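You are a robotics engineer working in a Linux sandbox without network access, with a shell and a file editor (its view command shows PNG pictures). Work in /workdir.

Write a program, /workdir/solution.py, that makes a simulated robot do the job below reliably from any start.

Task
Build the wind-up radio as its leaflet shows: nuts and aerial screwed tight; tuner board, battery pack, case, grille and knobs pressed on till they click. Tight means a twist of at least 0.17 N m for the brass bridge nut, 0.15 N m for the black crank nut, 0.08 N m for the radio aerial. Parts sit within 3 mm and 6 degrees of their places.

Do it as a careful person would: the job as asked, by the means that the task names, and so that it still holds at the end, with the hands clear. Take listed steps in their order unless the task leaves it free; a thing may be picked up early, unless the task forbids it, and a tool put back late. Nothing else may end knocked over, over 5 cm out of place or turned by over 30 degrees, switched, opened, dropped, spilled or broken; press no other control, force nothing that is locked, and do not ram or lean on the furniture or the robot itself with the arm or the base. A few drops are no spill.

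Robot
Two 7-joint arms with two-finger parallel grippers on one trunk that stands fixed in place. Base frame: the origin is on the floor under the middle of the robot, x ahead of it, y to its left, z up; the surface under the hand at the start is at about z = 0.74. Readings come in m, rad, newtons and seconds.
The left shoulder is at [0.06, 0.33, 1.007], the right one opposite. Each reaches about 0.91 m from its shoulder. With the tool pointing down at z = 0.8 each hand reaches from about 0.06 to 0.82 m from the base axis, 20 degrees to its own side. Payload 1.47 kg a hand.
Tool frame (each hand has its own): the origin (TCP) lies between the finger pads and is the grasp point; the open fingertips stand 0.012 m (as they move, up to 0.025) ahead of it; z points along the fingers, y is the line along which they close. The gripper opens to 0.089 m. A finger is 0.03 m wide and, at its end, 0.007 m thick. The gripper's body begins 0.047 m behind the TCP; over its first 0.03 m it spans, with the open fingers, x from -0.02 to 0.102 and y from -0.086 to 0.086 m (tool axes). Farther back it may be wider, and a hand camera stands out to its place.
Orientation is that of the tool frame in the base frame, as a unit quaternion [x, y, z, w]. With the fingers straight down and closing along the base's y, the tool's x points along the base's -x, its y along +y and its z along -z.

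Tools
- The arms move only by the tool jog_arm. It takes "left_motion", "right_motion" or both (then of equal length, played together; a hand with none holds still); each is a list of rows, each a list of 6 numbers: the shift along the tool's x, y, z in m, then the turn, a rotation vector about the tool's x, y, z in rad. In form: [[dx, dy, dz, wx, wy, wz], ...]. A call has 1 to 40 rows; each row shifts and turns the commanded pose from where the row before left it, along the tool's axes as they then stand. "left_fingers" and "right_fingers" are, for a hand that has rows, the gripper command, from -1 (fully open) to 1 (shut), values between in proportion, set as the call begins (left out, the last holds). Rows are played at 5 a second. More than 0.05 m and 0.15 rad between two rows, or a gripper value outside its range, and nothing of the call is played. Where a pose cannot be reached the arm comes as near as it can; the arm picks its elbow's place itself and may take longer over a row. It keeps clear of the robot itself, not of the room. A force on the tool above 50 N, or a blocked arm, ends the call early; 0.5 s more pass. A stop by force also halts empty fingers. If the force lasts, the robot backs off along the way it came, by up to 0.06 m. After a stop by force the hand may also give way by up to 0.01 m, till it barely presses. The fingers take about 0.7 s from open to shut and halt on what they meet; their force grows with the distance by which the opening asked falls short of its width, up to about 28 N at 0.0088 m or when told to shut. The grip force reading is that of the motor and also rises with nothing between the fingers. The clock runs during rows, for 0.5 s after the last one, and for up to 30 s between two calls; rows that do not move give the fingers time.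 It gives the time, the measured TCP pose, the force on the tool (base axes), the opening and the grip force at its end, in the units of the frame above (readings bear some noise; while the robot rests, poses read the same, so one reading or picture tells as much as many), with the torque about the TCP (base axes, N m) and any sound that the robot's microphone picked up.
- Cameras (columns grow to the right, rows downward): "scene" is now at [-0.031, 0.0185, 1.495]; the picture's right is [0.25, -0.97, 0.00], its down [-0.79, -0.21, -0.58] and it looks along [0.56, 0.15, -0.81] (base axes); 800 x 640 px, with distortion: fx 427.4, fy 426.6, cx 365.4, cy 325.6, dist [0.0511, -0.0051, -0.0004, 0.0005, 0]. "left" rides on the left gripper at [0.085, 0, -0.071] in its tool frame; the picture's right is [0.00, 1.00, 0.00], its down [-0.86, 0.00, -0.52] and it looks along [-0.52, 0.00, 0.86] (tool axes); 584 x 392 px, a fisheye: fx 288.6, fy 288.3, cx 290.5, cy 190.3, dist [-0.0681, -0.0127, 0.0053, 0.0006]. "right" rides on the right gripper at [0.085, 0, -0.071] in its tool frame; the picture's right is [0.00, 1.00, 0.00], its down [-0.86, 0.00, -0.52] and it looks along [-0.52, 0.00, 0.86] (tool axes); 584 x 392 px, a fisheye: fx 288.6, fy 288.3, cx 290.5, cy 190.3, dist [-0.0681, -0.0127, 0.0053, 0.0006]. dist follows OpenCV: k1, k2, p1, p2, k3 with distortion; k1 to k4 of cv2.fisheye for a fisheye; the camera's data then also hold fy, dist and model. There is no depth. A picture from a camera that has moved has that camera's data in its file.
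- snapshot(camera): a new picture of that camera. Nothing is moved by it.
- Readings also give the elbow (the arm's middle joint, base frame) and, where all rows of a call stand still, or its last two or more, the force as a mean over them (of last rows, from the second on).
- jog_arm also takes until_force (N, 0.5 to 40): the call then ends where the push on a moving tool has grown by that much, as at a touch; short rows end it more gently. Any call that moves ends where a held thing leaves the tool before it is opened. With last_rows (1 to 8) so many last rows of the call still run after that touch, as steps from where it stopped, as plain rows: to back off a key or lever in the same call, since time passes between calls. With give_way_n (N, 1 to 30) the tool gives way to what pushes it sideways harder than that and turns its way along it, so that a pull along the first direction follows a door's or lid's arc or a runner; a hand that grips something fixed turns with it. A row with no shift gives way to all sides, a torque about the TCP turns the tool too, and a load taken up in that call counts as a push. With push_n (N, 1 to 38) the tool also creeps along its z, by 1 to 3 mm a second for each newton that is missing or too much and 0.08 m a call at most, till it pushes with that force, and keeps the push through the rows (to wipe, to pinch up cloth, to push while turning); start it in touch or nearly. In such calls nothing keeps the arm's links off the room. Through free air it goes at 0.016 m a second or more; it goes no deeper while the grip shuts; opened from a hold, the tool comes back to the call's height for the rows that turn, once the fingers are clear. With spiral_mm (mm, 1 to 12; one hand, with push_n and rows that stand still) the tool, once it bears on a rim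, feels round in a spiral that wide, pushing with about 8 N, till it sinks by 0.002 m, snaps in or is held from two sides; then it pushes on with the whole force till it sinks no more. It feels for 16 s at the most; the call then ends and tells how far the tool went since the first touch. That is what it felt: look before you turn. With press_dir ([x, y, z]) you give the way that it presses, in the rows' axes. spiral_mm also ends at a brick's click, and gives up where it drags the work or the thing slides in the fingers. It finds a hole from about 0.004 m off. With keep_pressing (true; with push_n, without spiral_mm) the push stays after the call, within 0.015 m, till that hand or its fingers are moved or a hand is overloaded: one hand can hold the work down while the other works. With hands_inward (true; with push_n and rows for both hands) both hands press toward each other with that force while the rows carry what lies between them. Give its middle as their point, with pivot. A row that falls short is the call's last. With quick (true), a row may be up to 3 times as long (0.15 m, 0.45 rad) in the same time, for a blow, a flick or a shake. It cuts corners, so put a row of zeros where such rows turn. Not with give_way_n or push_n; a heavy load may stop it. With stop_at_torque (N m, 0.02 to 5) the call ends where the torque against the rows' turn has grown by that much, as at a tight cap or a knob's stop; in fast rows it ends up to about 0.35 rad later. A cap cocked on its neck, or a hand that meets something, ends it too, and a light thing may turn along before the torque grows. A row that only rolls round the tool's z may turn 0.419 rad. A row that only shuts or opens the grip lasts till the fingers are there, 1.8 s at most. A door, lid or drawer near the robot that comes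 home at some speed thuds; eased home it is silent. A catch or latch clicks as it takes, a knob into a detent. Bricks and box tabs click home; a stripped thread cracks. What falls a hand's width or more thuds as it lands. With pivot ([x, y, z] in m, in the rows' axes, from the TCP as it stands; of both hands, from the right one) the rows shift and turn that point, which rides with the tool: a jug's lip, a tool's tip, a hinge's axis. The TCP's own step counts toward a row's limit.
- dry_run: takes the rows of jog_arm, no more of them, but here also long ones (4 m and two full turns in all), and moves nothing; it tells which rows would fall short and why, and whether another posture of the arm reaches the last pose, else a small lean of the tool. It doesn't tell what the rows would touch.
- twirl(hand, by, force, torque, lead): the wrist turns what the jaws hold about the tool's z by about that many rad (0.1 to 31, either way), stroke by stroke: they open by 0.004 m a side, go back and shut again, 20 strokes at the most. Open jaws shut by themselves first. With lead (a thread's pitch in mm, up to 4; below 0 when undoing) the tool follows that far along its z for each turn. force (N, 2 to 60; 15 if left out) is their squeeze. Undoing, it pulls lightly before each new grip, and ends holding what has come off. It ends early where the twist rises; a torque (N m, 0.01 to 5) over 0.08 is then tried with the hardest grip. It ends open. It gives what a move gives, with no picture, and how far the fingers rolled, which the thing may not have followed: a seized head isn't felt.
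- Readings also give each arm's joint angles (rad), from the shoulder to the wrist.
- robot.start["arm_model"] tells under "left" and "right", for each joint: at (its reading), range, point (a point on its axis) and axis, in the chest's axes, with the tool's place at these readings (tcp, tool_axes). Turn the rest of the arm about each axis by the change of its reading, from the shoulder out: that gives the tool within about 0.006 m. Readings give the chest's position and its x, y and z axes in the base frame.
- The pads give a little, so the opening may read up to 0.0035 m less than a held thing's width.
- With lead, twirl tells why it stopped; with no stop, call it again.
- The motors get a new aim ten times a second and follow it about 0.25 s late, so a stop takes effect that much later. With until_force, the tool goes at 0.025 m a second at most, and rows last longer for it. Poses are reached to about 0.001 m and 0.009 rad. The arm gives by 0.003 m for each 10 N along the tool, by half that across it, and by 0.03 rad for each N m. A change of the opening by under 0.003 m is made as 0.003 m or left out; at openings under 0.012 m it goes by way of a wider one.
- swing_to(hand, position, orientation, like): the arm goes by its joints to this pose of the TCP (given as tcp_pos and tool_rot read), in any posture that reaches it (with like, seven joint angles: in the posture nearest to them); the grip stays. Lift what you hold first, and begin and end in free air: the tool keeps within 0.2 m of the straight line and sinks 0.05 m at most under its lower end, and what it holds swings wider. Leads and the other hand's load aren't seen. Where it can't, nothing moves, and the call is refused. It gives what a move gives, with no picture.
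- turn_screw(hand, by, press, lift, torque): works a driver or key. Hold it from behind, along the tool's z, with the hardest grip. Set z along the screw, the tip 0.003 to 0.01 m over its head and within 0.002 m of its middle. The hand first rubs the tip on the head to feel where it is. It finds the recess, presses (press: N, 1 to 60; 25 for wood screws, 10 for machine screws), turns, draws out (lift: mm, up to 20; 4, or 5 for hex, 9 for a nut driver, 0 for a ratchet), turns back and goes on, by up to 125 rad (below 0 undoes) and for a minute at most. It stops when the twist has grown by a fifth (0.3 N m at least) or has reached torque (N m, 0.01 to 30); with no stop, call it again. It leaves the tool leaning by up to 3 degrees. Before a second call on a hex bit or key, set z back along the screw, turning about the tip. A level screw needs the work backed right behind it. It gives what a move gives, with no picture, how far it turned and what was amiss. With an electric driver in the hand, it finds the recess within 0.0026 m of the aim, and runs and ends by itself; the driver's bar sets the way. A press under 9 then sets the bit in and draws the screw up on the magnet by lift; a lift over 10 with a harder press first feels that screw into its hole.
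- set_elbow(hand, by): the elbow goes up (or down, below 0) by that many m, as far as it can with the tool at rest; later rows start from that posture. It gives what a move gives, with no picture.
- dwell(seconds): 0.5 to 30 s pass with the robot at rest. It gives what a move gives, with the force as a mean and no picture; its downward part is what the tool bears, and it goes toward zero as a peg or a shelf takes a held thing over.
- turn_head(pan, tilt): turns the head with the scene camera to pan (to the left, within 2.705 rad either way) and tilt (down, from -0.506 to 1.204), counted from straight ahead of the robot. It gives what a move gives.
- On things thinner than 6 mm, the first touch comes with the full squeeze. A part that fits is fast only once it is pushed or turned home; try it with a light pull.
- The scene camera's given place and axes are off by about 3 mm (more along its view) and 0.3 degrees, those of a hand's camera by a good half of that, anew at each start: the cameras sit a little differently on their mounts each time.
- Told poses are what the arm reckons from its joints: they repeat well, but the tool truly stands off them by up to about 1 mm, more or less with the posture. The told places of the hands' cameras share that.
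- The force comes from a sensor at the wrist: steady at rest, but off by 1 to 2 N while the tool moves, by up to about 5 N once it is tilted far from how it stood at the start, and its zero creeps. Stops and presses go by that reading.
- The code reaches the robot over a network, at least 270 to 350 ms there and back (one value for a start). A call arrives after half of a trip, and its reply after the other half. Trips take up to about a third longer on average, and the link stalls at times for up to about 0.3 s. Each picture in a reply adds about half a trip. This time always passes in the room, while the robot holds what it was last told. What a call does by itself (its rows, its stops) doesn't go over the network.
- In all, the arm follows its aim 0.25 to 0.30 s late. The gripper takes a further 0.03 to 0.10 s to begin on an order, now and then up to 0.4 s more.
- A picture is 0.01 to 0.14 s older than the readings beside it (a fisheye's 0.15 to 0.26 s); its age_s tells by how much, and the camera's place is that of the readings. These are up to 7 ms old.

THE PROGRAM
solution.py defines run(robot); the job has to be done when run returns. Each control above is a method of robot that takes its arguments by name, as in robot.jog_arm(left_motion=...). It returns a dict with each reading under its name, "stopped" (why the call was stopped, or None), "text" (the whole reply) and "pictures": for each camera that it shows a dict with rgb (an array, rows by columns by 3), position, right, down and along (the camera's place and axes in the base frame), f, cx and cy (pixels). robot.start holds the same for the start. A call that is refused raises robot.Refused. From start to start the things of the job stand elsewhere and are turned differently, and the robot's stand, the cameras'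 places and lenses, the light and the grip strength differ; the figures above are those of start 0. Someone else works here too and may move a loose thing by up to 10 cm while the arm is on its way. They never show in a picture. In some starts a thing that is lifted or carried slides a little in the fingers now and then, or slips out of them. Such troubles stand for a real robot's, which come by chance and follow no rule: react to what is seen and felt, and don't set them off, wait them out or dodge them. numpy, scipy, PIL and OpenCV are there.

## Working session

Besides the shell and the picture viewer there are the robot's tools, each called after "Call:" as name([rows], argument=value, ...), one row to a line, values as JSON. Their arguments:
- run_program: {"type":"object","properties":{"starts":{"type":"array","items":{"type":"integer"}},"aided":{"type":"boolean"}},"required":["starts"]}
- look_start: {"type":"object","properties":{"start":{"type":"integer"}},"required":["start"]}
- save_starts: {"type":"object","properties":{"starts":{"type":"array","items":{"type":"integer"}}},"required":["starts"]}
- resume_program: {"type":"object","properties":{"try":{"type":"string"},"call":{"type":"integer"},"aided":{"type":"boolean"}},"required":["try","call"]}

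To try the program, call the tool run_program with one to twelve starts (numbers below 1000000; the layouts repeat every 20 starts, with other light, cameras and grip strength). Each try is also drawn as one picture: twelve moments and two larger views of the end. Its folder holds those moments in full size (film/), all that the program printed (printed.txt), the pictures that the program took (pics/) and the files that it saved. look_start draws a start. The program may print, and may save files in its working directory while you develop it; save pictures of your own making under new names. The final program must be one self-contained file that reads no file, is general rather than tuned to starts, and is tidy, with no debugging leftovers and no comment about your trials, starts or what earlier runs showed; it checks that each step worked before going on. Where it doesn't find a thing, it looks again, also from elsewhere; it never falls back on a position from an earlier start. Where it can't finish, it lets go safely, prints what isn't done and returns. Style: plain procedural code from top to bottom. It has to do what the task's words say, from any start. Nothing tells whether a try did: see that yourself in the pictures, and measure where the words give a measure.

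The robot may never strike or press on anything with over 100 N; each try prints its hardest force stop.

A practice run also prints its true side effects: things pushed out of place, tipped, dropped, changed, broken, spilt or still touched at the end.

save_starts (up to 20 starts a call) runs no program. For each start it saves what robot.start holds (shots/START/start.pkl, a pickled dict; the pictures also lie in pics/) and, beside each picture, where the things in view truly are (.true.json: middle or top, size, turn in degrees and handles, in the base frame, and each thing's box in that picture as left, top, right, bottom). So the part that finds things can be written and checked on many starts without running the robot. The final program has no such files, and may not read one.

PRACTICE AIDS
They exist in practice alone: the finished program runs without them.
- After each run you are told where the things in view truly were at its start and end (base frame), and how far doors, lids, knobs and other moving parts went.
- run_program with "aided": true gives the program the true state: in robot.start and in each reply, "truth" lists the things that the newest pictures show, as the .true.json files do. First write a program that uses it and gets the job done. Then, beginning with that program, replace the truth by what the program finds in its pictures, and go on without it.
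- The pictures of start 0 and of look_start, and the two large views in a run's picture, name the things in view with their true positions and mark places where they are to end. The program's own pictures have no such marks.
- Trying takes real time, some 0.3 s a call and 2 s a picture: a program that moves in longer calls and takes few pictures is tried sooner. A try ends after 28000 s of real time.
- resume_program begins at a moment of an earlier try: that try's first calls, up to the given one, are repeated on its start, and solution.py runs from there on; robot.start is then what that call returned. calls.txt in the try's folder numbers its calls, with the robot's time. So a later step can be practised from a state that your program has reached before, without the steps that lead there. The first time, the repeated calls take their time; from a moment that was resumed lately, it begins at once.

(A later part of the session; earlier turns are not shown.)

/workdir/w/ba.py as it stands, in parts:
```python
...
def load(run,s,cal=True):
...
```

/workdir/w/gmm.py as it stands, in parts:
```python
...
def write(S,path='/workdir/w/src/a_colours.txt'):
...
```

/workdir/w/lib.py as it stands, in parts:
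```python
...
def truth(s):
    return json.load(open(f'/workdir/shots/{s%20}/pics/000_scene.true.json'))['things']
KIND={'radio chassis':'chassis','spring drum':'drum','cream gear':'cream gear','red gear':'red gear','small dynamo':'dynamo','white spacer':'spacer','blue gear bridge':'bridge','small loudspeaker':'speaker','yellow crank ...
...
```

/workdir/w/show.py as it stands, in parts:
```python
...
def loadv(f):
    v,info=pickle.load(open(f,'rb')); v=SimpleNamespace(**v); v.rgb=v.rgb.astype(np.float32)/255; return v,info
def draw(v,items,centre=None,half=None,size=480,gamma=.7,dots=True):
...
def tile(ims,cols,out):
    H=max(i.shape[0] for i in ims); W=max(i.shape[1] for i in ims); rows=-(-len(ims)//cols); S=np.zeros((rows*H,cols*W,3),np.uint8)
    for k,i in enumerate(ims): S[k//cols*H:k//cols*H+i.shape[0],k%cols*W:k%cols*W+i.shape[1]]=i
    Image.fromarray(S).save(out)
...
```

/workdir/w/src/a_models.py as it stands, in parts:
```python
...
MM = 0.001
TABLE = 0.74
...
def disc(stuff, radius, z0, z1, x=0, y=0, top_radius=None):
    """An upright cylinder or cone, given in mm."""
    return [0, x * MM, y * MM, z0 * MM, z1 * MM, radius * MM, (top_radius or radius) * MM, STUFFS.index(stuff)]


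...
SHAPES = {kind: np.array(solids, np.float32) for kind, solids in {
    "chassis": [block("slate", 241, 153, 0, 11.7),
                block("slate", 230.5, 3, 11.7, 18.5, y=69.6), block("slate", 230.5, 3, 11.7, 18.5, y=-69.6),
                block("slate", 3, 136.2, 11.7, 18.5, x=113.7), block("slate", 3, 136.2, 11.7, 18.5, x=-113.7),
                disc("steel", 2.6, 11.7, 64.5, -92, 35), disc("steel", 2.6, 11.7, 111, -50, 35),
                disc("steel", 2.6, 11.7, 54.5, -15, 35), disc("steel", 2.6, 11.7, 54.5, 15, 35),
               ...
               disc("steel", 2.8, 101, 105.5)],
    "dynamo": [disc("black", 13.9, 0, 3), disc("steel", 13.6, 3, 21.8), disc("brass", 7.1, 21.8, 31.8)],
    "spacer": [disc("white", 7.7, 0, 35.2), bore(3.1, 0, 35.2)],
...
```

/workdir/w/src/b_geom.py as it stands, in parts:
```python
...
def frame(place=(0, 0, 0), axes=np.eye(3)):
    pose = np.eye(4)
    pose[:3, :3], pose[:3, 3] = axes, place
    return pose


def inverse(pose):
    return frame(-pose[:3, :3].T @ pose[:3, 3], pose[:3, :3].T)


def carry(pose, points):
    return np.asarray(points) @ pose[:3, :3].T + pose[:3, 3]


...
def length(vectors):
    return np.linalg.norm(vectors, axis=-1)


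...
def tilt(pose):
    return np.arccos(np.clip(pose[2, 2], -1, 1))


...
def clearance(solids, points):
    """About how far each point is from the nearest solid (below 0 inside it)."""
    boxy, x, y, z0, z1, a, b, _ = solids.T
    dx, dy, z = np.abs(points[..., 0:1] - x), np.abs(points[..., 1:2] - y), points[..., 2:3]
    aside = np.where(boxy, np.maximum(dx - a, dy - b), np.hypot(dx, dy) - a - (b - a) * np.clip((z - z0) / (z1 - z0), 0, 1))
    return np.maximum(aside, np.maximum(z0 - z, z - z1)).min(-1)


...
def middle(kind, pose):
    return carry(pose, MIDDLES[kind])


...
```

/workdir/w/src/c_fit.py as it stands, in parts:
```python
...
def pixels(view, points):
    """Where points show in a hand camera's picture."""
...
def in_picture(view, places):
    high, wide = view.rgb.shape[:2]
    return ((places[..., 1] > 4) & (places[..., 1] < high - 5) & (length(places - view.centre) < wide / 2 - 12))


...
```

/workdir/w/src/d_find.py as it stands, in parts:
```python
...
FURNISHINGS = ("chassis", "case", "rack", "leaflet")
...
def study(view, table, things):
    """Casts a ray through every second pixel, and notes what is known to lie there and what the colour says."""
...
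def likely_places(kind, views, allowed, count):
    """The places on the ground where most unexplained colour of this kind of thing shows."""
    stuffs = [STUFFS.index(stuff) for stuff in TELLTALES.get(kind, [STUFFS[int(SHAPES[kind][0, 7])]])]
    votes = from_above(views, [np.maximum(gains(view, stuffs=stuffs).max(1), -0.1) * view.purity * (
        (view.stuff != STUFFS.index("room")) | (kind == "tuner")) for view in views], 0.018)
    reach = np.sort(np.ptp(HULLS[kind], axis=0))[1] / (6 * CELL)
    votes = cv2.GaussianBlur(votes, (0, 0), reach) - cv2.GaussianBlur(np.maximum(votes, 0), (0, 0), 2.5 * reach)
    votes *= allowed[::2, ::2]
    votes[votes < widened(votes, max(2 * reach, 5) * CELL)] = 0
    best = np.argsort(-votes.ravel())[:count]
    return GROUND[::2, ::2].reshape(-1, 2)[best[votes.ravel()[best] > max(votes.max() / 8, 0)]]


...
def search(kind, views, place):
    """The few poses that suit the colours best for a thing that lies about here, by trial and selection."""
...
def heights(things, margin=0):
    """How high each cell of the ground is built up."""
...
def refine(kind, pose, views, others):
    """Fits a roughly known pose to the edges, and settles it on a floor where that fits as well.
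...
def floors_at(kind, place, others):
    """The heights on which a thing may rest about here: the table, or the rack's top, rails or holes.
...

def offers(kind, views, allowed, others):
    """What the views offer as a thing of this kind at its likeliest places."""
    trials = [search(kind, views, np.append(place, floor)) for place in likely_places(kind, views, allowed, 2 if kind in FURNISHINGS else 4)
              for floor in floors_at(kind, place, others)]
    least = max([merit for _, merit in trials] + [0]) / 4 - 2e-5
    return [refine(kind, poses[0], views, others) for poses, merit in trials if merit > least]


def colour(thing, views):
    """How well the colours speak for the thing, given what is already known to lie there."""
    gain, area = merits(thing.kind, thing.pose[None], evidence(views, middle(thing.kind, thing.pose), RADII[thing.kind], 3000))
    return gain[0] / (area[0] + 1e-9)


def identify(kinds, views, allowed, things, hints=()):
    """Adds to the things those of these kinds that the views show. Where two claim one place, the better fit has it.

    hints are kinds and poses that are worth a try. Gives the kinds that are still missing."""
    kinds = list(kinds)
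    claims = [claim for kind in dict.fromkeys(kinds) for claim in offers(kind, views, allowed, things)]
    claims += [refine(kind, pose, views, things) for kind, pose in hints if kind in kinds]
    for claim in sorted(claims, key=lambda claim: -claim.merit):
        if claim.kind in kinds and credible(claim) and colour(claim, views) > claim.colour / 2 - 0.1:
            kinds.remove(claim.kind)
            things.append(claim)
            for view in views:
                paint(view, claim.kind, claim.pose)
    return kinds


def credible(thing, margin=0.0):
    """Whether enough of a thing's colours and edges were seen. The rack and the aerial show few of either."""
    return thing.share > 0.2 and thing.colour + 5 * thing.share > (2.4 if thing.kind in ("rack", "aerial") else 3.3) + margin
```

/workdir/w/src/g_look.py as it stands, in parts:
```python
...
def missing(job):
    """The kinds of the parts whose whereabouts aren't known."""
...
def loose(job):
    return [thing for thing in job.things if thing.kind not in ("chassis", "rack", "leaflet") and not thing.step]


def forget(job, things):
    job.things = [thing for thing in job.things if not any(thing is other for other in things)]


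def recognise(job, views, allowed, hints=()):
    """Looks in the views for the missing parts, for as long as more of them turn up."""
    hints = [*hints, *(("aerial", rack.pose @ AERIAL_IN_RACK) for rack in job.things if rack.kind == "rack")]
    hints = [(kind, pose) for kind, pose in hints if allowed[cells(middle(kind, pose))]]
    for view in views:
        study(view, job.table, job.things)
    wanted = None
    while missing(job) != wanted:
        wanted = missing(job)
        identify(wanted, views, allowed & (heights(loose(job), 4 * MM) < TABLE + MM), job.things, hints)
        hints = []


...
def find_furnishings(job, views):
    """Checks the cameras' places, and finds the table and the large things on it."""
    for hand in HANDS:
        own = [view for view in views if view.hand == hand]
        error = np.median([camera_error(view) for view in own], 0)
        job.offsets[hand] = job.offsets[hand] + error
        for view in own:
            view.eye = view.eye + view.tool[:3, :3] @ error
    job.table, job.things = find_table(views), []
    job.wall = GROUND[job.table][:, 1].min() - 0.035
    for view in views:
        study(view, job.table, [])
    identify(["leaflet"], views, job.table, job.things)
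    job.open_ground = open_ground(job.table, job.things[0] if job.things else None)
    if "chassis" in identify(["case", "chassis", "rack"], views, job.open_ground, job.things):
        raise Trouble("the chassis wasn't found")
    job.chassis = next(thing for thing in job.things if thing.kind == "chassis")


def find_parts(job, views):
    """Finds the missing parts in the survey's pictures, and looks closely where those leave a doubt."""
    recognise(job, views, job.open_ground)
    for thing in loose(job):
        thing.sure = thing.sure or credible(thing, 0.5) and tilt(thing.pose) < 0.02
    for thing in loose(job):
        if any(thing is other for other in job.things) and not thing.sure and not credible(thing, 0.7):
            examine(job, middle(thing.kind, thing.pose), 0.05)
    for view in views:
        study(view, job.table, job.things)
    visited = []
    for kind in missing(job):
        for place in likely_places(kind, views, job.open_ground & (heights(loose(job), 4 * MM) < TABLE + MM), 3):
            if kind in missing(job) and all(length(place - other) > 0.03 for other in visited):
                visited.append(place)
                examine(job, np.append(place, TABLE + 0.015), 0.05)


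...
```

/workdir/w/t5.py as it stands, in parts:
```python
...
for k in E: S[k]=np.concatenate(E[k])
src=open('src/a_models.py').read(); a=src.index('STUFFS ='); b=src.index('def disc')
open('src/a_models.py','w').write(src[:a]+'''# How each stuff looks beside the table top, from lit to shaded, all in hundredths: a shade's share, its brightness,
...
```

```bash
cd /workdir/w; free -m; head -3 ../runs/012_start9/log.txt | cut -c1-900; for s in 3 5 7 11 14 17 19; do echo == $s; grep -E "examine|recognised|REFUSED|cpu" ../runs/012_start$s/log.txt | awk 'NR>1' | cut -c1-170 | sed 's/recognised //' | head -14; done
cat > t21.py <<'E'
from show import *
T={3:(.734,-.104,.756),5:(.56,-.167,.77),7:(.506,-.173,.77),14:(.365,-.135,.756),17:(.649,-.174,.77),19:(.638,-.177,.77),11:(.65,-.252,.757),111:(.373,-.239,.747)}
ims=[]
for s,p in T.items():
    p=np.array(p); c=[]
    for f in sorted(glob.glob(f'../runs/012_start{s%100}/v/*look*.pkl')):
        v,i=loadv(f)
        if in_picture(v,pixels(v,p)): c.append((length(v.eye-p),f,v))
    c.sort(key=lambda x:x[0]); sv=[x for x in c if x[2].eye[2]>1.05]
    for d,f,v in sv[:3]+c[:2]:
        im=draw(v,[],p,.04,190,dots=False); cv2.putText(im,f'{s} {os.path.basename(f)[:10]} {d*1e3:.0f}',(2,12),0,.4,(255,255,255),1); ims.append(im)
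tile(ims,10,'a.png')
E
python3 t21.py
```

```text
               total        used        free      shared  buff/cache   available
Mem:            3984         353        3464          13         390        3631
Swap:              0           0           0
   0    0.0 {'stopped': None, 'text': 'every row is in reach', 'every row is in reach': ''}
   0    0.0 {'stopped': None, 'text': "left hand would fall short: row 2, 3, 4, 5 (row 2: the arm would meet the robot's body; short by 0.0 m and 0.454 rad; another posture of the arm reaches the last pose)", 'left hand would fall short': "row 2, 3, 4, 5 (row 2: the arm would meet the robot's body; short by 0.0 m and 0.454 rad; another posture of the arm reaches the last pose)"}
   0    0.0 {'stopped': None, 'text': 'left hand would fall short: row 2, 3, 4 (row 2: joint 1 at its end (1 is at the shoulder); short by 0.101 m and 0.0 rad; no clear posture reaches the last pose from here)', 'left hand would fall short': 'row 2, 3, 4 (row 2: joint 1 at its end (1 is at the shoulder); short by 0.101 m and 0.0 rad; no clear posture reaches the last pose from here)'}
== 3
  26   44.4 examine [ 0.66 -0.26  0.8 ] 0.05
  40   98.7 aerial[ 656. -257.  798.] tilt0 c0.6 s0.49?; missing []
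  40   98.7 examine [ 0.73 -0.1   0.76] 0.05
  55  128.2 missing ['dynamo']
  55  128.2 examine [ 0.74 -0.11  0.76] 0.05
  68  156.4 missing ['dynamo']
  68  156.4 examine [ 0.6  -0.3   0.76] 0.05
  83  185.2 drum[ 591. -329.  780.] tilt0 c1.9 s0.45?; missing ['dynamo']
  83  185.2 examine [ 0.59 -0.24  0.76] 0.05
  96  208.0 missing ['dynamo']
  96  208.0 examine [0.48 0.24 0.75] 0.05
 111  237.4 tuner[482. 240. 750.] tilt109 c1.7 s0.63?; missing ['dynamo']
 111  237.4 examine [0.5  0.1  0.75] 0.05
 126  270.7 battery[501. 104. 749.] tilt90 c2.0 s0.47?; missing ['dynamo']
== 5
  29   52.4 examine [ 0.57 -0.17  0.76] 0.05
  43  108.4 missing ['dynamo']
  43  108.4 examine [ 0.53 -0.35  0.76] 0.05
  58  134.8 missing ['dynamo']
  58  134.8 examine [0.68 0.33 0.76] 0.05
  74  164.8 knob[696. 315. 748.] tilt0 c2.0 s0.42?; missing ['dynamo']
  74  164.8 examine [0.33 0.15 0.75] 0.05
  89  193.0 tuner[331. 153. 749.] tilt109 c2.1 s0.67?; missing ['dynamo']
  89  193.0 examine [0.38 0.25 0.75] 0.05
 104  223.0 battery[375. 256. 747.] tilt90 c2.2 s0.40?; missing ['dynamo']
 104  223.0 cpu 41
== 7
  28   50.1 examine [ 0.35 -0.18  0.76] 0.05
  42  102.5 speaker[ 350. -168.  765.] tilt0 c1.9 s0.59?; missing ['dynamo']
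  42  102.5 examine [ 0.81 -0.05  0.76] 0.05
  52  125.5 missing ['dynamo']
  52  125.5 examine [ 0.37 -0.2   0.76] 0.05
  66  149.8 speaker[ 350. -168.  765.] tilt0 c1.9 s0.59?; missing ['dynamo']
  66  149.8 examine [0.34 0.55 0.76] 0.05
  82  180.2 grille[321. 584. 746.] tilt0 c2.0 s0.77?; missing ['dynamo']
  82  180.2 examine [0.27 0.23 0.75] 0.05
  85  186.5 REFUSED swing_to it found no way there; nothing moved
  93  200.2 REFUSED swing_to it found no way there; nothing moved
  97  207.0 REFUSED swing_to it found no way there; nothing moved
 108  229.3 tuner[272. 230. 749.] tilt109 c1.8 s0.63?; missing ['dynamo']
 108  229.3 examine [0.58 0.09 0.75] 0.05
== 11
  26   39.7 examine [ 0.39 -0.24  0.75] 0.05
  40   95.3 cream gear[ 393. -231.  757.] tilt0 c1.6 s0.61?; missing ['spacer', 'spacer']
  40   95.3 examine [ 0.64 -0.2   0.75] 0.05
  55  125.7 spacer[ 649. -252.  758.] tilt0 c1.6 s0.65?; dynamo[ 642. -197.  754.] tilt94 c1.4 s0.49?; missing ['spacer']
  55  125.7 examine [ 0.25 -0.17  0.76] 0.05
  71  154.2 crank[ 283. -173.  754.] tilt0 c1.8 s0.65?; missing ['spacer', 'brass nut']
  71  154.2 examine [ 0.25 -0.33  0.76] 0.05
  79  169.3 REFUSED swing_to it found no way there; nothing moved
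  81  173.1 REFUSED swing_to it found no way there; nothing moved
  92  192.1 missing ['spacer', 'brass nut']
  92  192.1 examine [ 0.25 -0.24  0.76] 0.05
 108  224.7 missing ['spacer', 'brass nut']
 108  224.7 examine [0.25 0.02 0.75] 0.05
 123  252.4 tuner[246.  24. 749.] tilt109 c1.5 s0.63?; missing ['spacer', 'brass nut']
== 14
  26   42.5 examine [0.65 0.52 0.76] 0.05
  41  100.6 missing ['dynamo']
  41  100.6 examine [ 0.36 -0.14  0.76] 0.05
  56  129.8 brass nut[ 339. -167.  747.] tilt0 c1.6 s0.67?; missing ['dynamo']
  56  129.8 examine [0.6  0.41 0.76] 0.05
  70  153.9 missing ['dynamo']
  70  153.9 examine [0.35 0.06 0.75] 0.05
  84  179.0 battery[347.  57. 746.] tilt89 c2.2 s0.40?; missing ['dynamo']
  84  179.0 examine [0.37 0.24 0.75] 0.05
  99  207.7 tuner[371. 243. 749.] tilt109 c1.2 s0.61?; missing ['dynamo']
  99  207.7 cpu 43
== 17
  30   53.6 examine [ 0.66 -0.18  0.76] 0.05
  44  108.0 missing ['dynamo']
  44  108.0 examine [ 0.66 -0.12  0.76] 0.05
  57  133.4 drum[677. -95. 794.] tilt0 c1.8 s0.54?; missing ['dynamo']
  57  133.4 examine [0.48 0.33 0.76] 0.05
  73  164.2 tuner[504. 359. 749.] tilt109 c1.9 s0.79?; missing ['dynamo']
  73  164.2 examine [0.41 0.25 0.75] 0.05
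  86  192.3 battery[412. 245. 747.] tilt90 c2.0 s0.49?; missing ['dynamo']
  86  192.3 cpu 41
== 19
  26   44.4 examine [ 0.64 -0.18  0.76] 0.05
  40  101.5 missing ['dynamo']
  40  101.5 examine [ 0.4  -0.18  0.76] 0.05
  55  126.4 speaker[ 374. -151.  764.] tilt0 c1.8 s0.59?; missing ['dynamo']
  55  126.4 examine [ 0.89 -0.06  0.76] 0.05
  68  150.4 missing ['dynamo']
  68  150.4 examine [0.4  0.27 0.75] 0.05
  83  179.7 tuner[401. 266. 750.] tilt109 c1.3 s0.70?; missing ['dynamo']
  83  179.7 examine [0.53 0.43 0.75] 0.05
  99  214.5 battery[527. 424. 747.] tilt89 c2.2 s0.44?; missing ['dynamo']
  99  214.5 cpu 44
```

View /workdir/w/a.png

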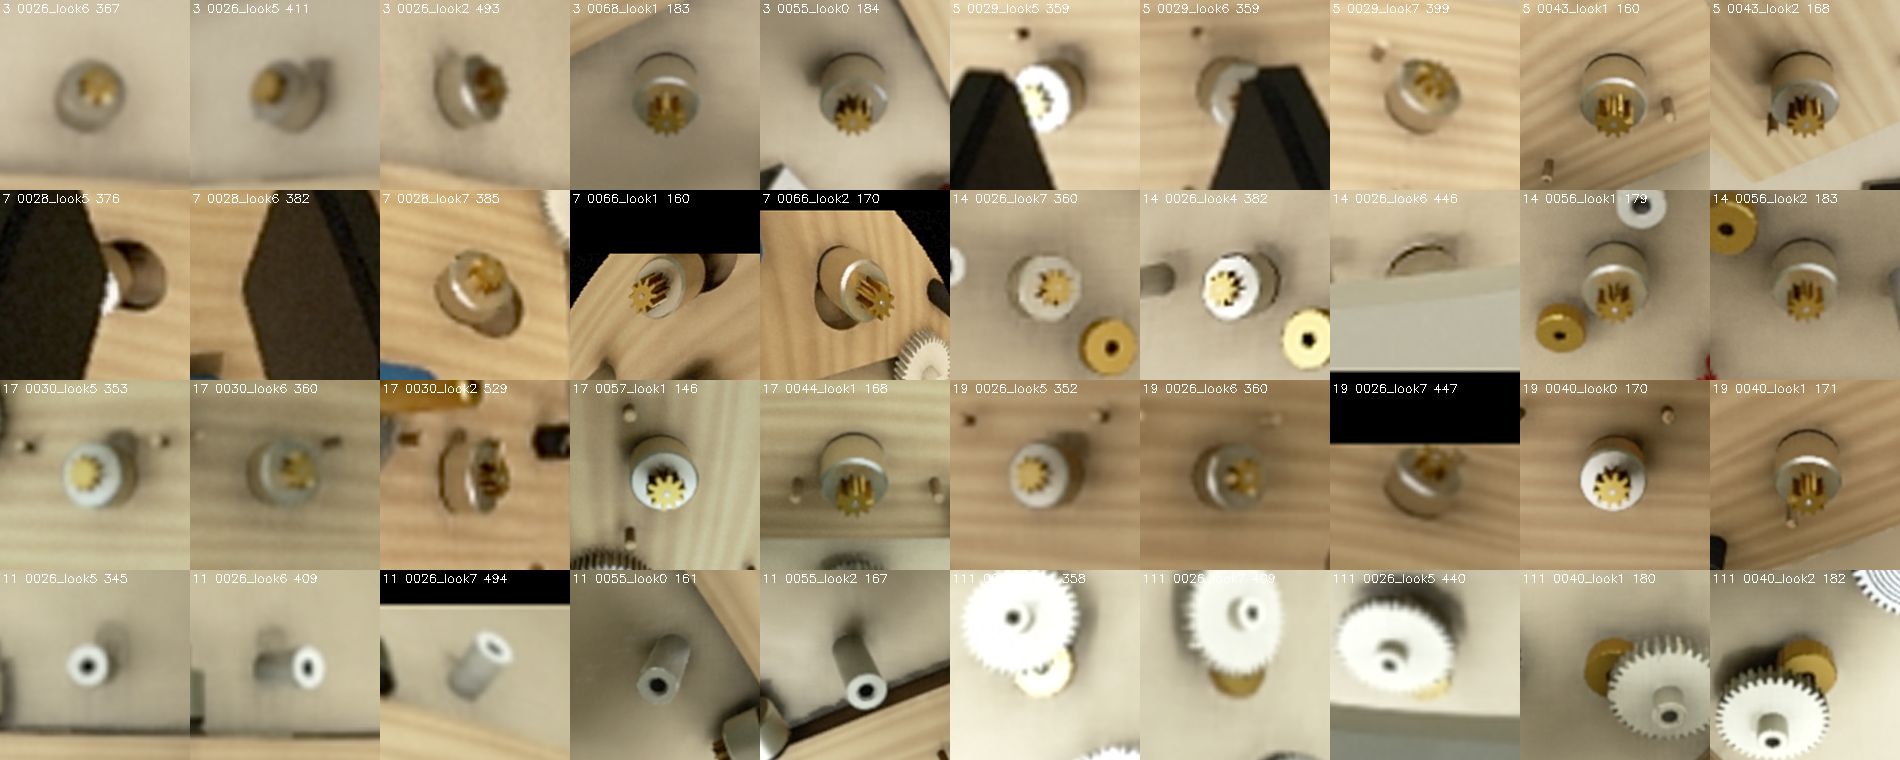

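```bash
cd /workdir/w; cat > t22.py <<'E'
from show import *
T={3:(.734,-.104,.756,'0055'),5:(.56,-.167,.77,'0043'),7:(.506,-.173,.77,'0028'),14:(.365,-.135,.756,'0056'),17:(.649,-.174,.77,'0044'),19:(.638,-.177,.77,'0040')}
ims=[]
for s,p in T.items():
    n,d=pickle.load(open(f'../runs/012_start{s}/end.pkl','rb')); job=SimpleNamespace(**d)
    for tag in (p[3],sorted(os.listdir(f'../runs/012_start{s}/v'))[0][:4]):
        views=[loadv(f)[0] for f in sorted(glob.glob(f'../runs/012_start{s}/v/{tag}_look*.pkl'))]
        for v in views: study(v,job.table,job.things)
        P=np.array(p[:3]); al=job.open_ground&(heights(loose(job),4*MM)<TABLE+MM)
        if len(views)<4: al&=length(GROUND-P[:2])<.06
        c=offers('dynamo',views,al,job.things)
        t=refine('dynamo',frame(P-MIDDLES['dynamo']),views,job.things)
        print(s,tag,'true: c%.1f s%.2f m%.0f tilt%.0f'%(t.colour,t.share,t.merit*1e6,np.degrees(tilt(t.pose))),((middle('dynamo',t.pose)-P)*1e3).round(1),'|',['%.0fmm c%.1f s%.2f m%.0f t%.0f'%(length(middle('dynamo',x.pose)-P)*1e3,x.colour,x.share,x.merit*1e6,np.degrees(tilt(x.pose))) for x in c])
        if len(views)<4: ims+=[draw(v,[(SHAPES['dynamo'],t.pose)],P,.028,300) for v in views[:2]]
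tile(ims,5,'a.png')
E
python3 t22.py
```

```text
3 0055 true: c1.1 s0.42 m918 tilt0 [ 0.6  0.2 -0.2] | ['1mm c1.1 s0.42 m955 t0']
3 0026 true: c0.6 s0.62 m954 tilt0 [ 0.6  1.8 -0.1] | ['2mm c0.6 s0.62 m982 t0']
5 0043 true: c0.5 s0.44 m590 tilt0 [ 0.2 -0.3  0.2] | ['1mm c0.5 s0.45 m647 t0']
5 0029 true: c-0.1 s0.63 m586 tilt0 [0.1 0.  0.2] | ['0mm c-0.1 s0.63 m580 t0', '522mm c0.3 s0.27 m-24 t136', '93mm c-0.3 s0.37 m-34 t102']
7 0028 true: c0.2 s0.57 m489 tilt0 [-0.   0.8  0.2] | ['335mm c1.5 s0.14 m63 t24', '146mm c0.9 s0.29 m64 t128', '671mm c-0.2 s0.13 m-511 t98']
7 0028 true: c0.2 s0.57 m489 tilt0 [-0.   0.8  0.2] | ['335mm c1.5 s0.14 m63 t24', '146mm c0.9 s0.29 m64 t128', '671mm c-0.2 s0.13 m-511 t98']
14 0056 true: c1.2 s0.40 m945 tilt0 [-0.3 -0.2  0.1] | ['0mm c1.2 s0.39 m948 t0']
14 0026 true: c0.3 s0.70 m743 tilt0 [-0.6  0.3 -0.1] | ['718mm c0.8 s0.28 m119 t84', '583mm c0.1 s0.23 m-155 t85', '210mm c0.3 s0.43 m139 t104']
17 0044 true: c0.5 s0.45 m679 tilt0 [ 0.2 -0.2  0.1] | ['0mm c0.5 s0.45 m647 t0', '69mm c-0.3 s0.23 m-450 t102']
17 0030 true: c0.4 s0.50 m501 tilt0 [-0.  -0.8  0.1] | ['1mm c0.4 s0.49 m491 t0', '541mm c0.0 s0.41 m72 t122', '564mm c0.0 s0.31 m-55 t91']
19 0040 true: c0.5 s0.43 m524 tilt0 [-0.2  1.7  0.2] | ['2mm c0.4 s0.48 m488 t2']
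19 0026 true: c0.5 s0.54 m605 tilt0 [-0.5  1.3  0.1] | ['2mm c0.5 s0.52 m555 t0', '250mm c0.4 s0.25 m-13 t5', '286mm c1.9 s0.14 m8 t16']
```

View /workdir/w/a.png

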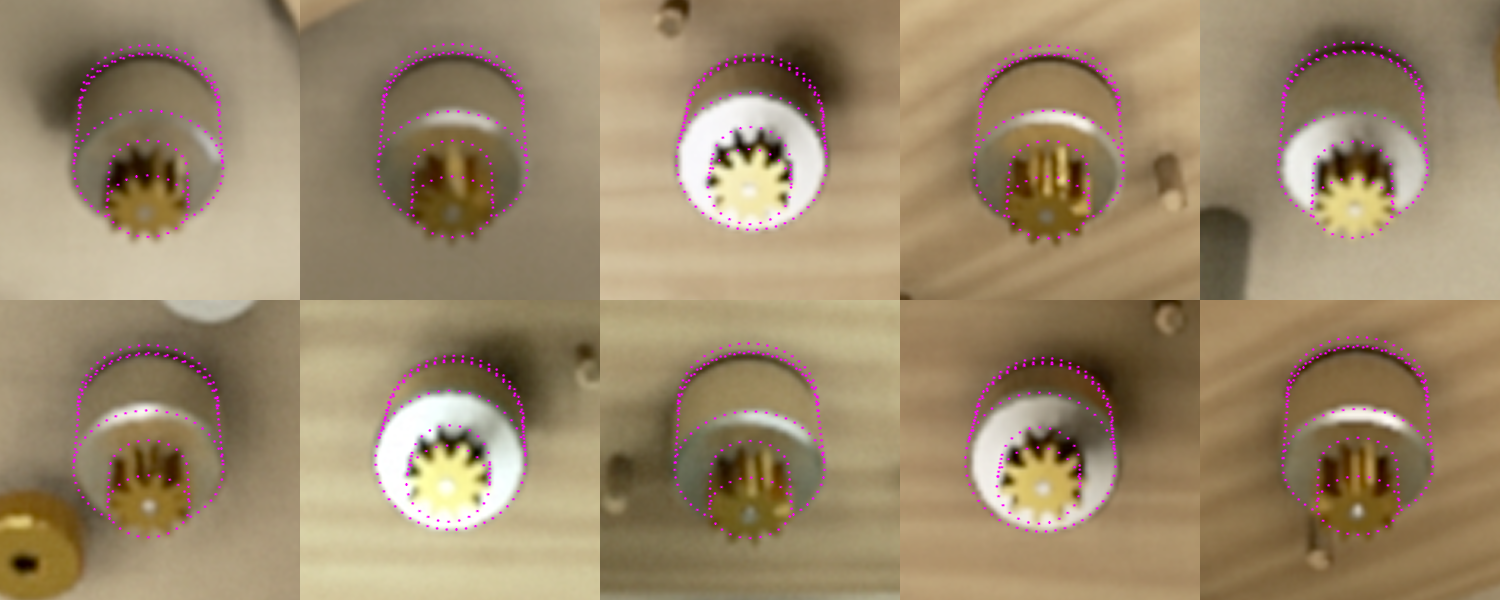

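```bash
cd /workdir/w; grep -h "recognised" ../runs/012_start11/log.txt | head -1 | cut -c1-1300; cat > t23.py <<'E'
from show import *
T={3:(.734,-.104,.756,'0055'),5:(.56,-.167,.77,'0043'),14:(.365,-.135,.756,'0056'),17:(.649,-.174,.77,'0044'),19:(.638,-.177,.77,'0040')}
sets=[(np.array(p[:3]),[loadv(f)[0] for f in sorted(glob.glob(f'../runs/012_start{s}/v/{p[3]}_look*.pkl'))]) for s,p in T.items()]
flat=np.array([8*MM,8*MM,.5*MM,1e-4,1e-4,.1])
def score(q):
    S=np.array([disc('black',q[0],0,q[1],top_radius=q[2]),disc('steel',q[2],q[1],q[3]),disc('brass',q[4],q[3],q[5])],np.float32)
    return np.mean([fit(S,frame(P-[0,0,.016]),vs,flat)[1] for P,vs in sets])
q=np.array([13.9,3,13.6,21.8,7.1,31.8]); best=score(q); print(best)
for st in (.8,.4):
  for rep in range(2):
    for i in range(6):
        for d in (-st,st):
            r=q.copy(); r[i]+=d; s=score(r)
            if s>best: best,q=s,r
print(best,q)
ims=[]
for p in ((.51,-.414,.757),(.301,-.341,.747),(.25,-.17,.75)):
    p=np.array(p); c=[]
    for f in sorted(glob.glob(f'../runs/012_start11/v/0026*look*.pkl')):
        v,i=loadv(f)
        if in_picture(v,pixels(v,p)): c.append((length(v.eye-p),f,v,i))
    c.sort(key=lambda x:x[0])
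    for d,f,v,i in c[:3]: ims.append(draw(v,[(SHAPES[k],P) for k,P in i['things'] if length(P[:2,3]-p[:2])<.2],p,.09,360))
tile(ims,5,'a.png')
E
python3 t23.py
```

```text
  26   39.7 recognised bridge[ 458. -201.  769.] tilt0 c1.8 s0.71?; grille[378. 515. 746.] tilt0 c1.8 s0.86?; tuner[246.  25. 749.] tilt109 c1.7 s0.65?; drum[ 308. -269.  780.] tilt0 c1.4 s0.55?; battery[300. 288. 747.] tilt90 c2.0 s0.66?; red gear[303. -90. 757.] tilt0 c2.2 s0.65?; cream gear[ 393. -231.  757.] tilt0 c1.7 s0.55?; speaker[ 629. -427.  764.] tilt0 c1.5 s0.53?; knob[403. 240. 748.] tilt0 c2.0 s0.84?; knob[384. 433. 748.] tilt0 c1.9 s0.80?; black nut[394. -97. 748.] tilt0 c0.8 s0.80?; crank[ 282. -172.  754.] tilt0 c0.5 s0.74?; brass nut[ 300. -341.  747.] tilt0 c2.1 s0.60?; brass nut[ 287. -195.  747.] tilt0 c1.3 s0.66?; spacer[ 388. -241.  748.] tilt90 c1.8 s0.38?; aerial[ 580. -332.  798.] tilt0 c0.2 s0.69?; dynamo[ 642. -197.  754.] tilt90 c1.1 s0.57?; missing ['spacer']
0.41599122
0.51855123 [11.9  2.6 13.2 21.8  7.1 31.8]
```

View /workdir/w/a.png

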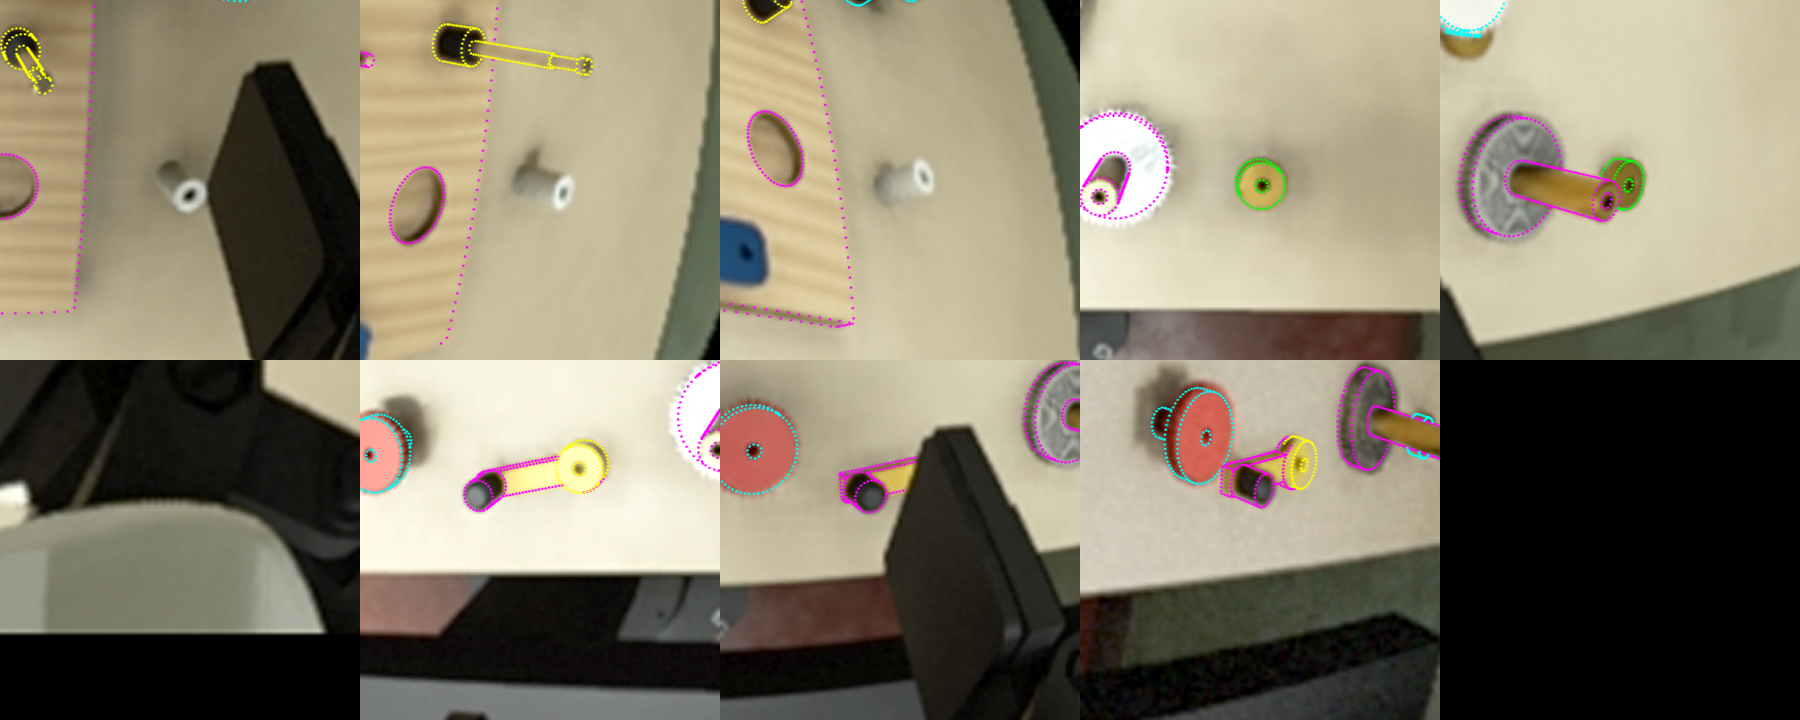

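```bash
cd /workdir/w; python3 - <<'E'
s=open('src/a_models.py').read()
s=s.replace('''"dynamo": [disc("black", 13.9, 0, 3), disc("steel", 13.6, 3, 21.8), disc("brass", 7.1, 21.8, 31.8)]''','''"dynamo": [disc("black", 12, 0, 2.6, top_radius=13.3), disc("steel", 13.3, 2.6, 21.8), disc("brass", 7.1, 21.8, 31.8)]''')
open('src/a_models.py','w').write(s)
s=open('src/d_find.py').read()
s=s.replace('''def offers(kind, views, allowed, others):
    """What the views offer as a thing of this kind at its likeliest places."""
    trials = [search(kind, views, np.append(place, floor)) for place in likely_places(kind, views, allowed, 2 if kind in FURNISHINGS else 4)
              for floor in floors_at(kind, place, others)]''','''def offers(kind, views, allowed, others, count):
    """What the views offer as a thing of this kind at so many of its likeliest places."""
    trials = [search(kind, views, np.append(place, floor)) for place in likely_places(kind, views, allowed, count)
              for floor in floors_at(kind, place, others)]''')
s=s.replace('def identify(kinds, views, allowed, things, hints=()):','''def overlap(thing, other):
    """Whether two things would be well inside each other."""
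    if length(middle(thing.kind, thing.pose) - middle(other.kind, other.pose)) > RADII[thing.kind] + RADII[other.kind]:
        return False
    return any(np.mean(clearance(SHAPES[outer.kind], carry(inverse(outer.pose) @ inner.pose, HULLS[inner.kind])) < -MM) > 0.06
               or clearance(SHAPES[outer.kind], carry(inverse(outer.pose), middle(inner.kind, inner.pose))) < -MM
               for inner, outer in ((thing, other), (other, thing)))


def identify(kinds, views, allowed, things, count, hints=()):''')
s=s.replace("for claim in offers(kind, views, allowed, things)]","for claim in offers(kind, views, allowed, things, count)]")
s=s.replace('''        if claim.kind in kinds and credible(claim) and colour(claim, views) > claim.colour / 2 - 0.1:
''','''        if (claim.kind in kinds and credible(claim) and colour(claim, views) > min(claim.colour / 2, claim.colour) - 0.1
                and not any(overlap(claim, other) for other in things if other.kind not in FURNISHINGS)):
''')
s=s.replace('''The rack and the aerial show few of either."""
    return thing.share > 0.2 and thing.colour + 5 * thing.share > (2.4 if thing.kind in ("rack", "aerial") else 3.3) + margin''','''Wood and steel show few of either."""
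    least = {"rack": 2.4, "aerial": 2.4, "dynamo": 2.6}.get(thing.kind, 3.3)
    return thing.share > 0.2 and thing.colour + 5 * thing.share > least + margin''')
s=s.replace("votes.max() / 8, 0)","votes.max() / (2 * count), 0)")
open('src/d_find.py','w').write(s)
s=open('src/g_look.py').read()
s=s.replace('''    wanted = None
    while missing(job) != wanted:
        wanted = missing(job)
        identify(wanted, views, allowed & (heights(loose(job), 4 * MM) < TABLE + MM), job.things, hints)
        hints = []
''','''    for count in (4, 10, 10):
        wanted = missing(job)
        if identify(wanted, views, allowed & bare(job), job.things, count, hints) == wanted and count > 4:
            break
        hints = []
''')
s=s.replace('''def forget(job''','''def bare(job):
    """The cells of the ground over which no loose part is known to lie."""
    return heights(loose(job)) < TABLE + MM


def forget(job''')
s=s.replace('identify(["leaflet"], views, job.table, job.things)','identify(["leaflet"], views, job.table, job.things, 2)').replace('views, job.open_ground, job.things):','views, job.open_ground, job.things, 2):')
s=s.replace("job.open_ground & (heights(loose(job), 4 * MM) < TABLE + MM), 3)","job.open_ground & bare(job), 3)")
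open('src/g_look.py','w').write(s)
E
cat > t24.py <<'E'
from show import *
KIND.update({'tuning knob':'knob'})
def check(run):
    s=int(run.split('start')[1]); f=sorted(glob.glob(f'../runs/{run}/*.pkl')); n,d=pickle.load(open([x for x in f if x.endswith(('/s1.pkl','/s0.pkl'))][0] if any(x.endswith(('/s1.pkl','/s0.pkl')) for x in f) else f[0],'rb')); job=SimpleNamespace(**d)
    tag=sorted(os.listdir(f'../runs/{run}/v'))[0][:4]
    views=[loadv(f)[0] for f in sorted(glob.glob(f'../runs/{run}/v/{tag}_look*.pkl'))]
    job.things=[t for t in job.things if t.kind in FURNISHINGS]; c=time.process_time()
    recognise(job,views,job.open_ground); out=[]
    T=[(KIND[t['name']],np.array(t['centre'])) for t in truth(s) if t['name'] in KIND]
    for t in loose(job):
        e=[length(p-middle(t.kind,t.pose)) for k,p in T if k==t.kind]
        if e and min(e)>4*MM: out.append('WRONG %s %.0fmm c%.1f s%.2f'%(t.kind,min(e)*1e3,t.colour,t.share))
        elif not credible(t,.5): out.append('weak %s %.1f'%(t.kind,t.colour+5*t.share))
    print(run,'missing',missing(job),out,'%.0fs'%(time.process_time()-c),flush=True)
for r in sys.argv[1:]: check(r)
E
export OMP_NUM_THREADS=1 OPENBLAS_NUM_THREADS=1; python3 t24.py 012_start{3,5,7,9,11,14} > o1.txt 2>&1 & python3 t24.py 012_start{17,19} 011_start{1,4,6,12} > o2.txt 2>&1; wait; cat o1.txt o2.txt
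```

```text
012_start3 missing [] ['weak aerial 2.6', 'weak spacer 3.7'] 26s
012_start5 missing [] [] 29s
012_start7 missing [] [] 30s
012_start9 missing [] [] 29s
012_start11 missing ['brass nut'] ['WRONG spacer 212mm c1.8 s0.38'] 31s
012_start14 missing [] [] 33s
012_start17 missing [] ['weak dynamo 3.0'] 27s
012_start19 missing [] ['weak dynamo 2.8'] 30s
011_start1 missing [] ['weak aerial 2.7'] 30s
011_start4 missing ['tuner'] ['WRONG spacer 392mm c1.5 s0.39'] 32s
011_start6 missing [] ['weak aerial 2.8'] 30s
011_start12 missing [] [] 31s
```

```bash
cd /workdir/w; grep -B16 -A5 "## drum" ../runs/011_start1/log.txt | cut -c1-170; grep -B12 -A1 "## speaker" ../runs/011_start1/log.txt | cut -c1-220;  cat > t25.py <<'E'
from show import *
for s in (1,4,6):
    fs=sorted(glob.glob(f'../runs/011_start{s}/v/*.pkl')); done=[]; out=[]
    for a,b in zip(fs,fs[1:]):
        if '_end' in a:
            i=int(a.split('_end')[1][:-4]); st=STEPS[i]; v,info=loadv(b); C=info['after']
            others=np.concatenate([SHAPES['chassis']]+[SHAPES[q.kind]+np.float32([0,*q.place[[0,1,2,2],3],0,0,0]) for q in done])
            P,sh=fit(SHAPES[st.kind],C@st.place,[v],np.array([.3*MM,.3*MM,4*MM,.005,.005,.05]),[(others,C)],reaches=(10,7,5,3,2,2))
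            out.append('%s %.1f s%.2f'%(st.kind,(inverse(C@st.place)@P)[2,3]*1e3,sh)); done.append(st)
    print(s,out)
E
python3 t25.py
```

```text
  86  195.5 confirm drum[ 684. -383.  780.] tilt0 c1.3 s0.59 [ 0.6  1.2 -0. ]
  87  197.9  . jog_arm right motion=1 [ 682.9 -383.5  850.3] F [-0.3, 0.0, 0.3] Tz 0.0 w25.5 
  88  200.2  . jog_arm right motion=5 until_force=5.0 [ 682.7 -383.7  821.2] F [-0.8, -0.4, 0.3] Tz 0.01 w25.5 
  89  201.4  . jog_arm right motion=1 fingers=1.0 [ 682.8 -383.6  821.3] F [-0.6, -0.1, 0.5] Tz 0.0 w14.7 
  90  202.9  . jog_arm right motion=3 [ 682.1 -383.7  846.1] F [-0.4, -0.5, -1.4] Tz 0.0 w14.7 
  90  202.9 saved h1
  91  207.2  . jog_arm right motion=17 [555.4  99.5 959.1] F [-0.6, -0.7, -1.3] Tz -0.01 w14.7 
  93  208.5 load drum 0.43 [-0.4  0.1 -0.1] [ 0.   0.2 -0. ]
  93  208.5 radio 0.62 [ 0.4 -0.6  0.2] [ 0.  -0.   0.1]
  94  210.2  . jog_arm right motion=2 [553.6  99.6 938.1] F [-0.7, -0.6, -1.0] Tz 0.0 w14.7 
  96  211.5 load drum 0.43 [-0.1 -0.   0. ] [-0.  -0.1  0. ]
  96  211.5 radio 0.63 [ 0.1 -0.   0.2] [-0. -0.  0.]
  97  213.1  . jog_arm right motion=1 [554.4  99.6 935.2] F [-0.7, -0.4, -1.3] Tz 0.0 w14.7 
  98  214.7  . jog_arm right motion=4 until_force=4.0 [554.1 100.2 926.2] F [0.0, 0.4, -1.5] Tz 0.0 w14.7 
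  99  219.8  . jog_arm right motion=8 until_force=5.0 [554.1 100.2 836.4] F [-0.9, 0.4, 0.7] Tz 0.01 w14.7 stopped in row 8 (right hand): touch
 100  221.5  . jog_arm right motion=4 until_force=5.0 [554.1 100.2 836.4] F [-1.0, -0.2, 0.9] Tz 0.01 w14.7 stopped in row 4 (right hand): touch
 100  221.5 ## drum height 3.7
 103  224.5  . jog_arm right motion=1 fingers=0.414 [554.4  99.4 836.2] F [-0.7, -0.2, 0.2] Tz -0.01 w26.4 
 104  225.9  . jog_arm right motion=3 [553.6 101.2 872.4] F [-0.8, -0.8, -0.1] Tz 0.0 w26.4 
 106  227.2 radio 0.48 [-0.6  0.3  0.2] [-0.  -0.  -0.1]
 106  227.2 saved s9
 106  227.2 examine [0.3  0.18 0.75] 0.05
 182  378.3  . jog_arm right motion=4 until_force=5.0 [ 358.6 -327.3  796.5] F [-0.9, -0.4, 0.3] Tz 0.01 w65.7 
 183  380.2  . jog_arm right motion=1 fingers=1.0 [ 358.5 -327.4  796.7] F [-0.7, -0.3, 0.6] Tz 0.01 w55.5 
 184  381.6  . jog_arm right motion=3 [ 358.6 -327.2  821.8] F [-0.6, -0.4, -1.0] Tz 0.0 w55.5 
 184  381.6 saved h11
 185  385.7  . jog_arm right motion=16 [485.9 116.6 843.6] F [-0.4, -0.3, -0.8] Tz -0.01 w54.9 
 187  387.0 load speaker 0.38 [ 0.8 -0.   0.3] [-0. -0.  0.]
 187  387.0 radio 0.41 [-0.1  0.9  0.2] [ 0.  -0.  -0.2]
 188  388.9  . jog_arm right motion=2 [486.1 116.9 820.4] F [-0.7, -0.9, -0.9] Tz 0.0 w54.9 
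 189  390.7  . jog_arm right motion=4 until_force=4.0 [486.1 117.2 817.2] F [-1.2, -0.5, -0.2] Tz 0.0 w54.9 stopped in row 4 (right hand): touch
 190  392.4  . jog_arm right motion=4 until_force=4.0 [486.3 116.9 816.6] F [-0.5, -0.5, -0.9] Tz 0.0 w54.9 stopped in row 4 (right hand): touch
 191  410.2  . jog_arm right motion=3 push_n=8 spiral_mm=3 press_dir=[0.01 0.   1.  ] [482.9 111.6 807.8] F [-0.6, 8.1, 4.4] Tz 0.05 w54.9 the right tool went since the first touch: [-0.0035, -0.0059, -0.0008]
 192  411.4  . jog_arm right motion=2 until_force=5.0 [482.9 111.6 807.8] F [-2.1, 6.9, 7.7] Tz 0.02 w54.9 
 192  411.4 ## speaker height -0.4
 195  414.9  . jog_arm right motion=1 fingers=-0.477 [482.9 111.6 807.8] F [-0.4, -0.4, 0.1] Tz -0.01 w65.1 
1 ['drum 2.1 s0.53', 'battery -0.4 s0.62', 'speaker 0.5 s0.58', 'case 0.3 s0.63', 'knob -1.0 s0.36', 'knob -0.9 s0.36', 'grille 1.2 s0.80', 'crank -1.6 s0.44', 'aerial 0.0 s0.57', 'black nut -0.9 s0.68']
4 ['drum 1.6 s0.54', 'battery 2.4 s0.43', 'tuner 0.4 s0.60', 'speaker -0.1 s0.64', 'case 0.4 s0.60', 'knob -0.9 s0.58', 'knob -1.4 s0.60', 'grille 0.1 s0.84', 'crank 0.5 s0.57', 'aerial 1.0 s0.64', 'black nut -0.3 s0.71']
6 ['drum 2.0 s0.61', 'battery -1.8 s0.40', 'tuner 0.8 s0.59', 'speaker 0.4 s0.83', 'case 0.1 s0.72', 'knob -2.0 s0.74', 'knob -1.4 s0.60', 'grille 1.0 s0.71', 'crank 0.7 s0.30', 'aerial 4.2 s0.62', 'black nut -0.1 s0.80']
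```

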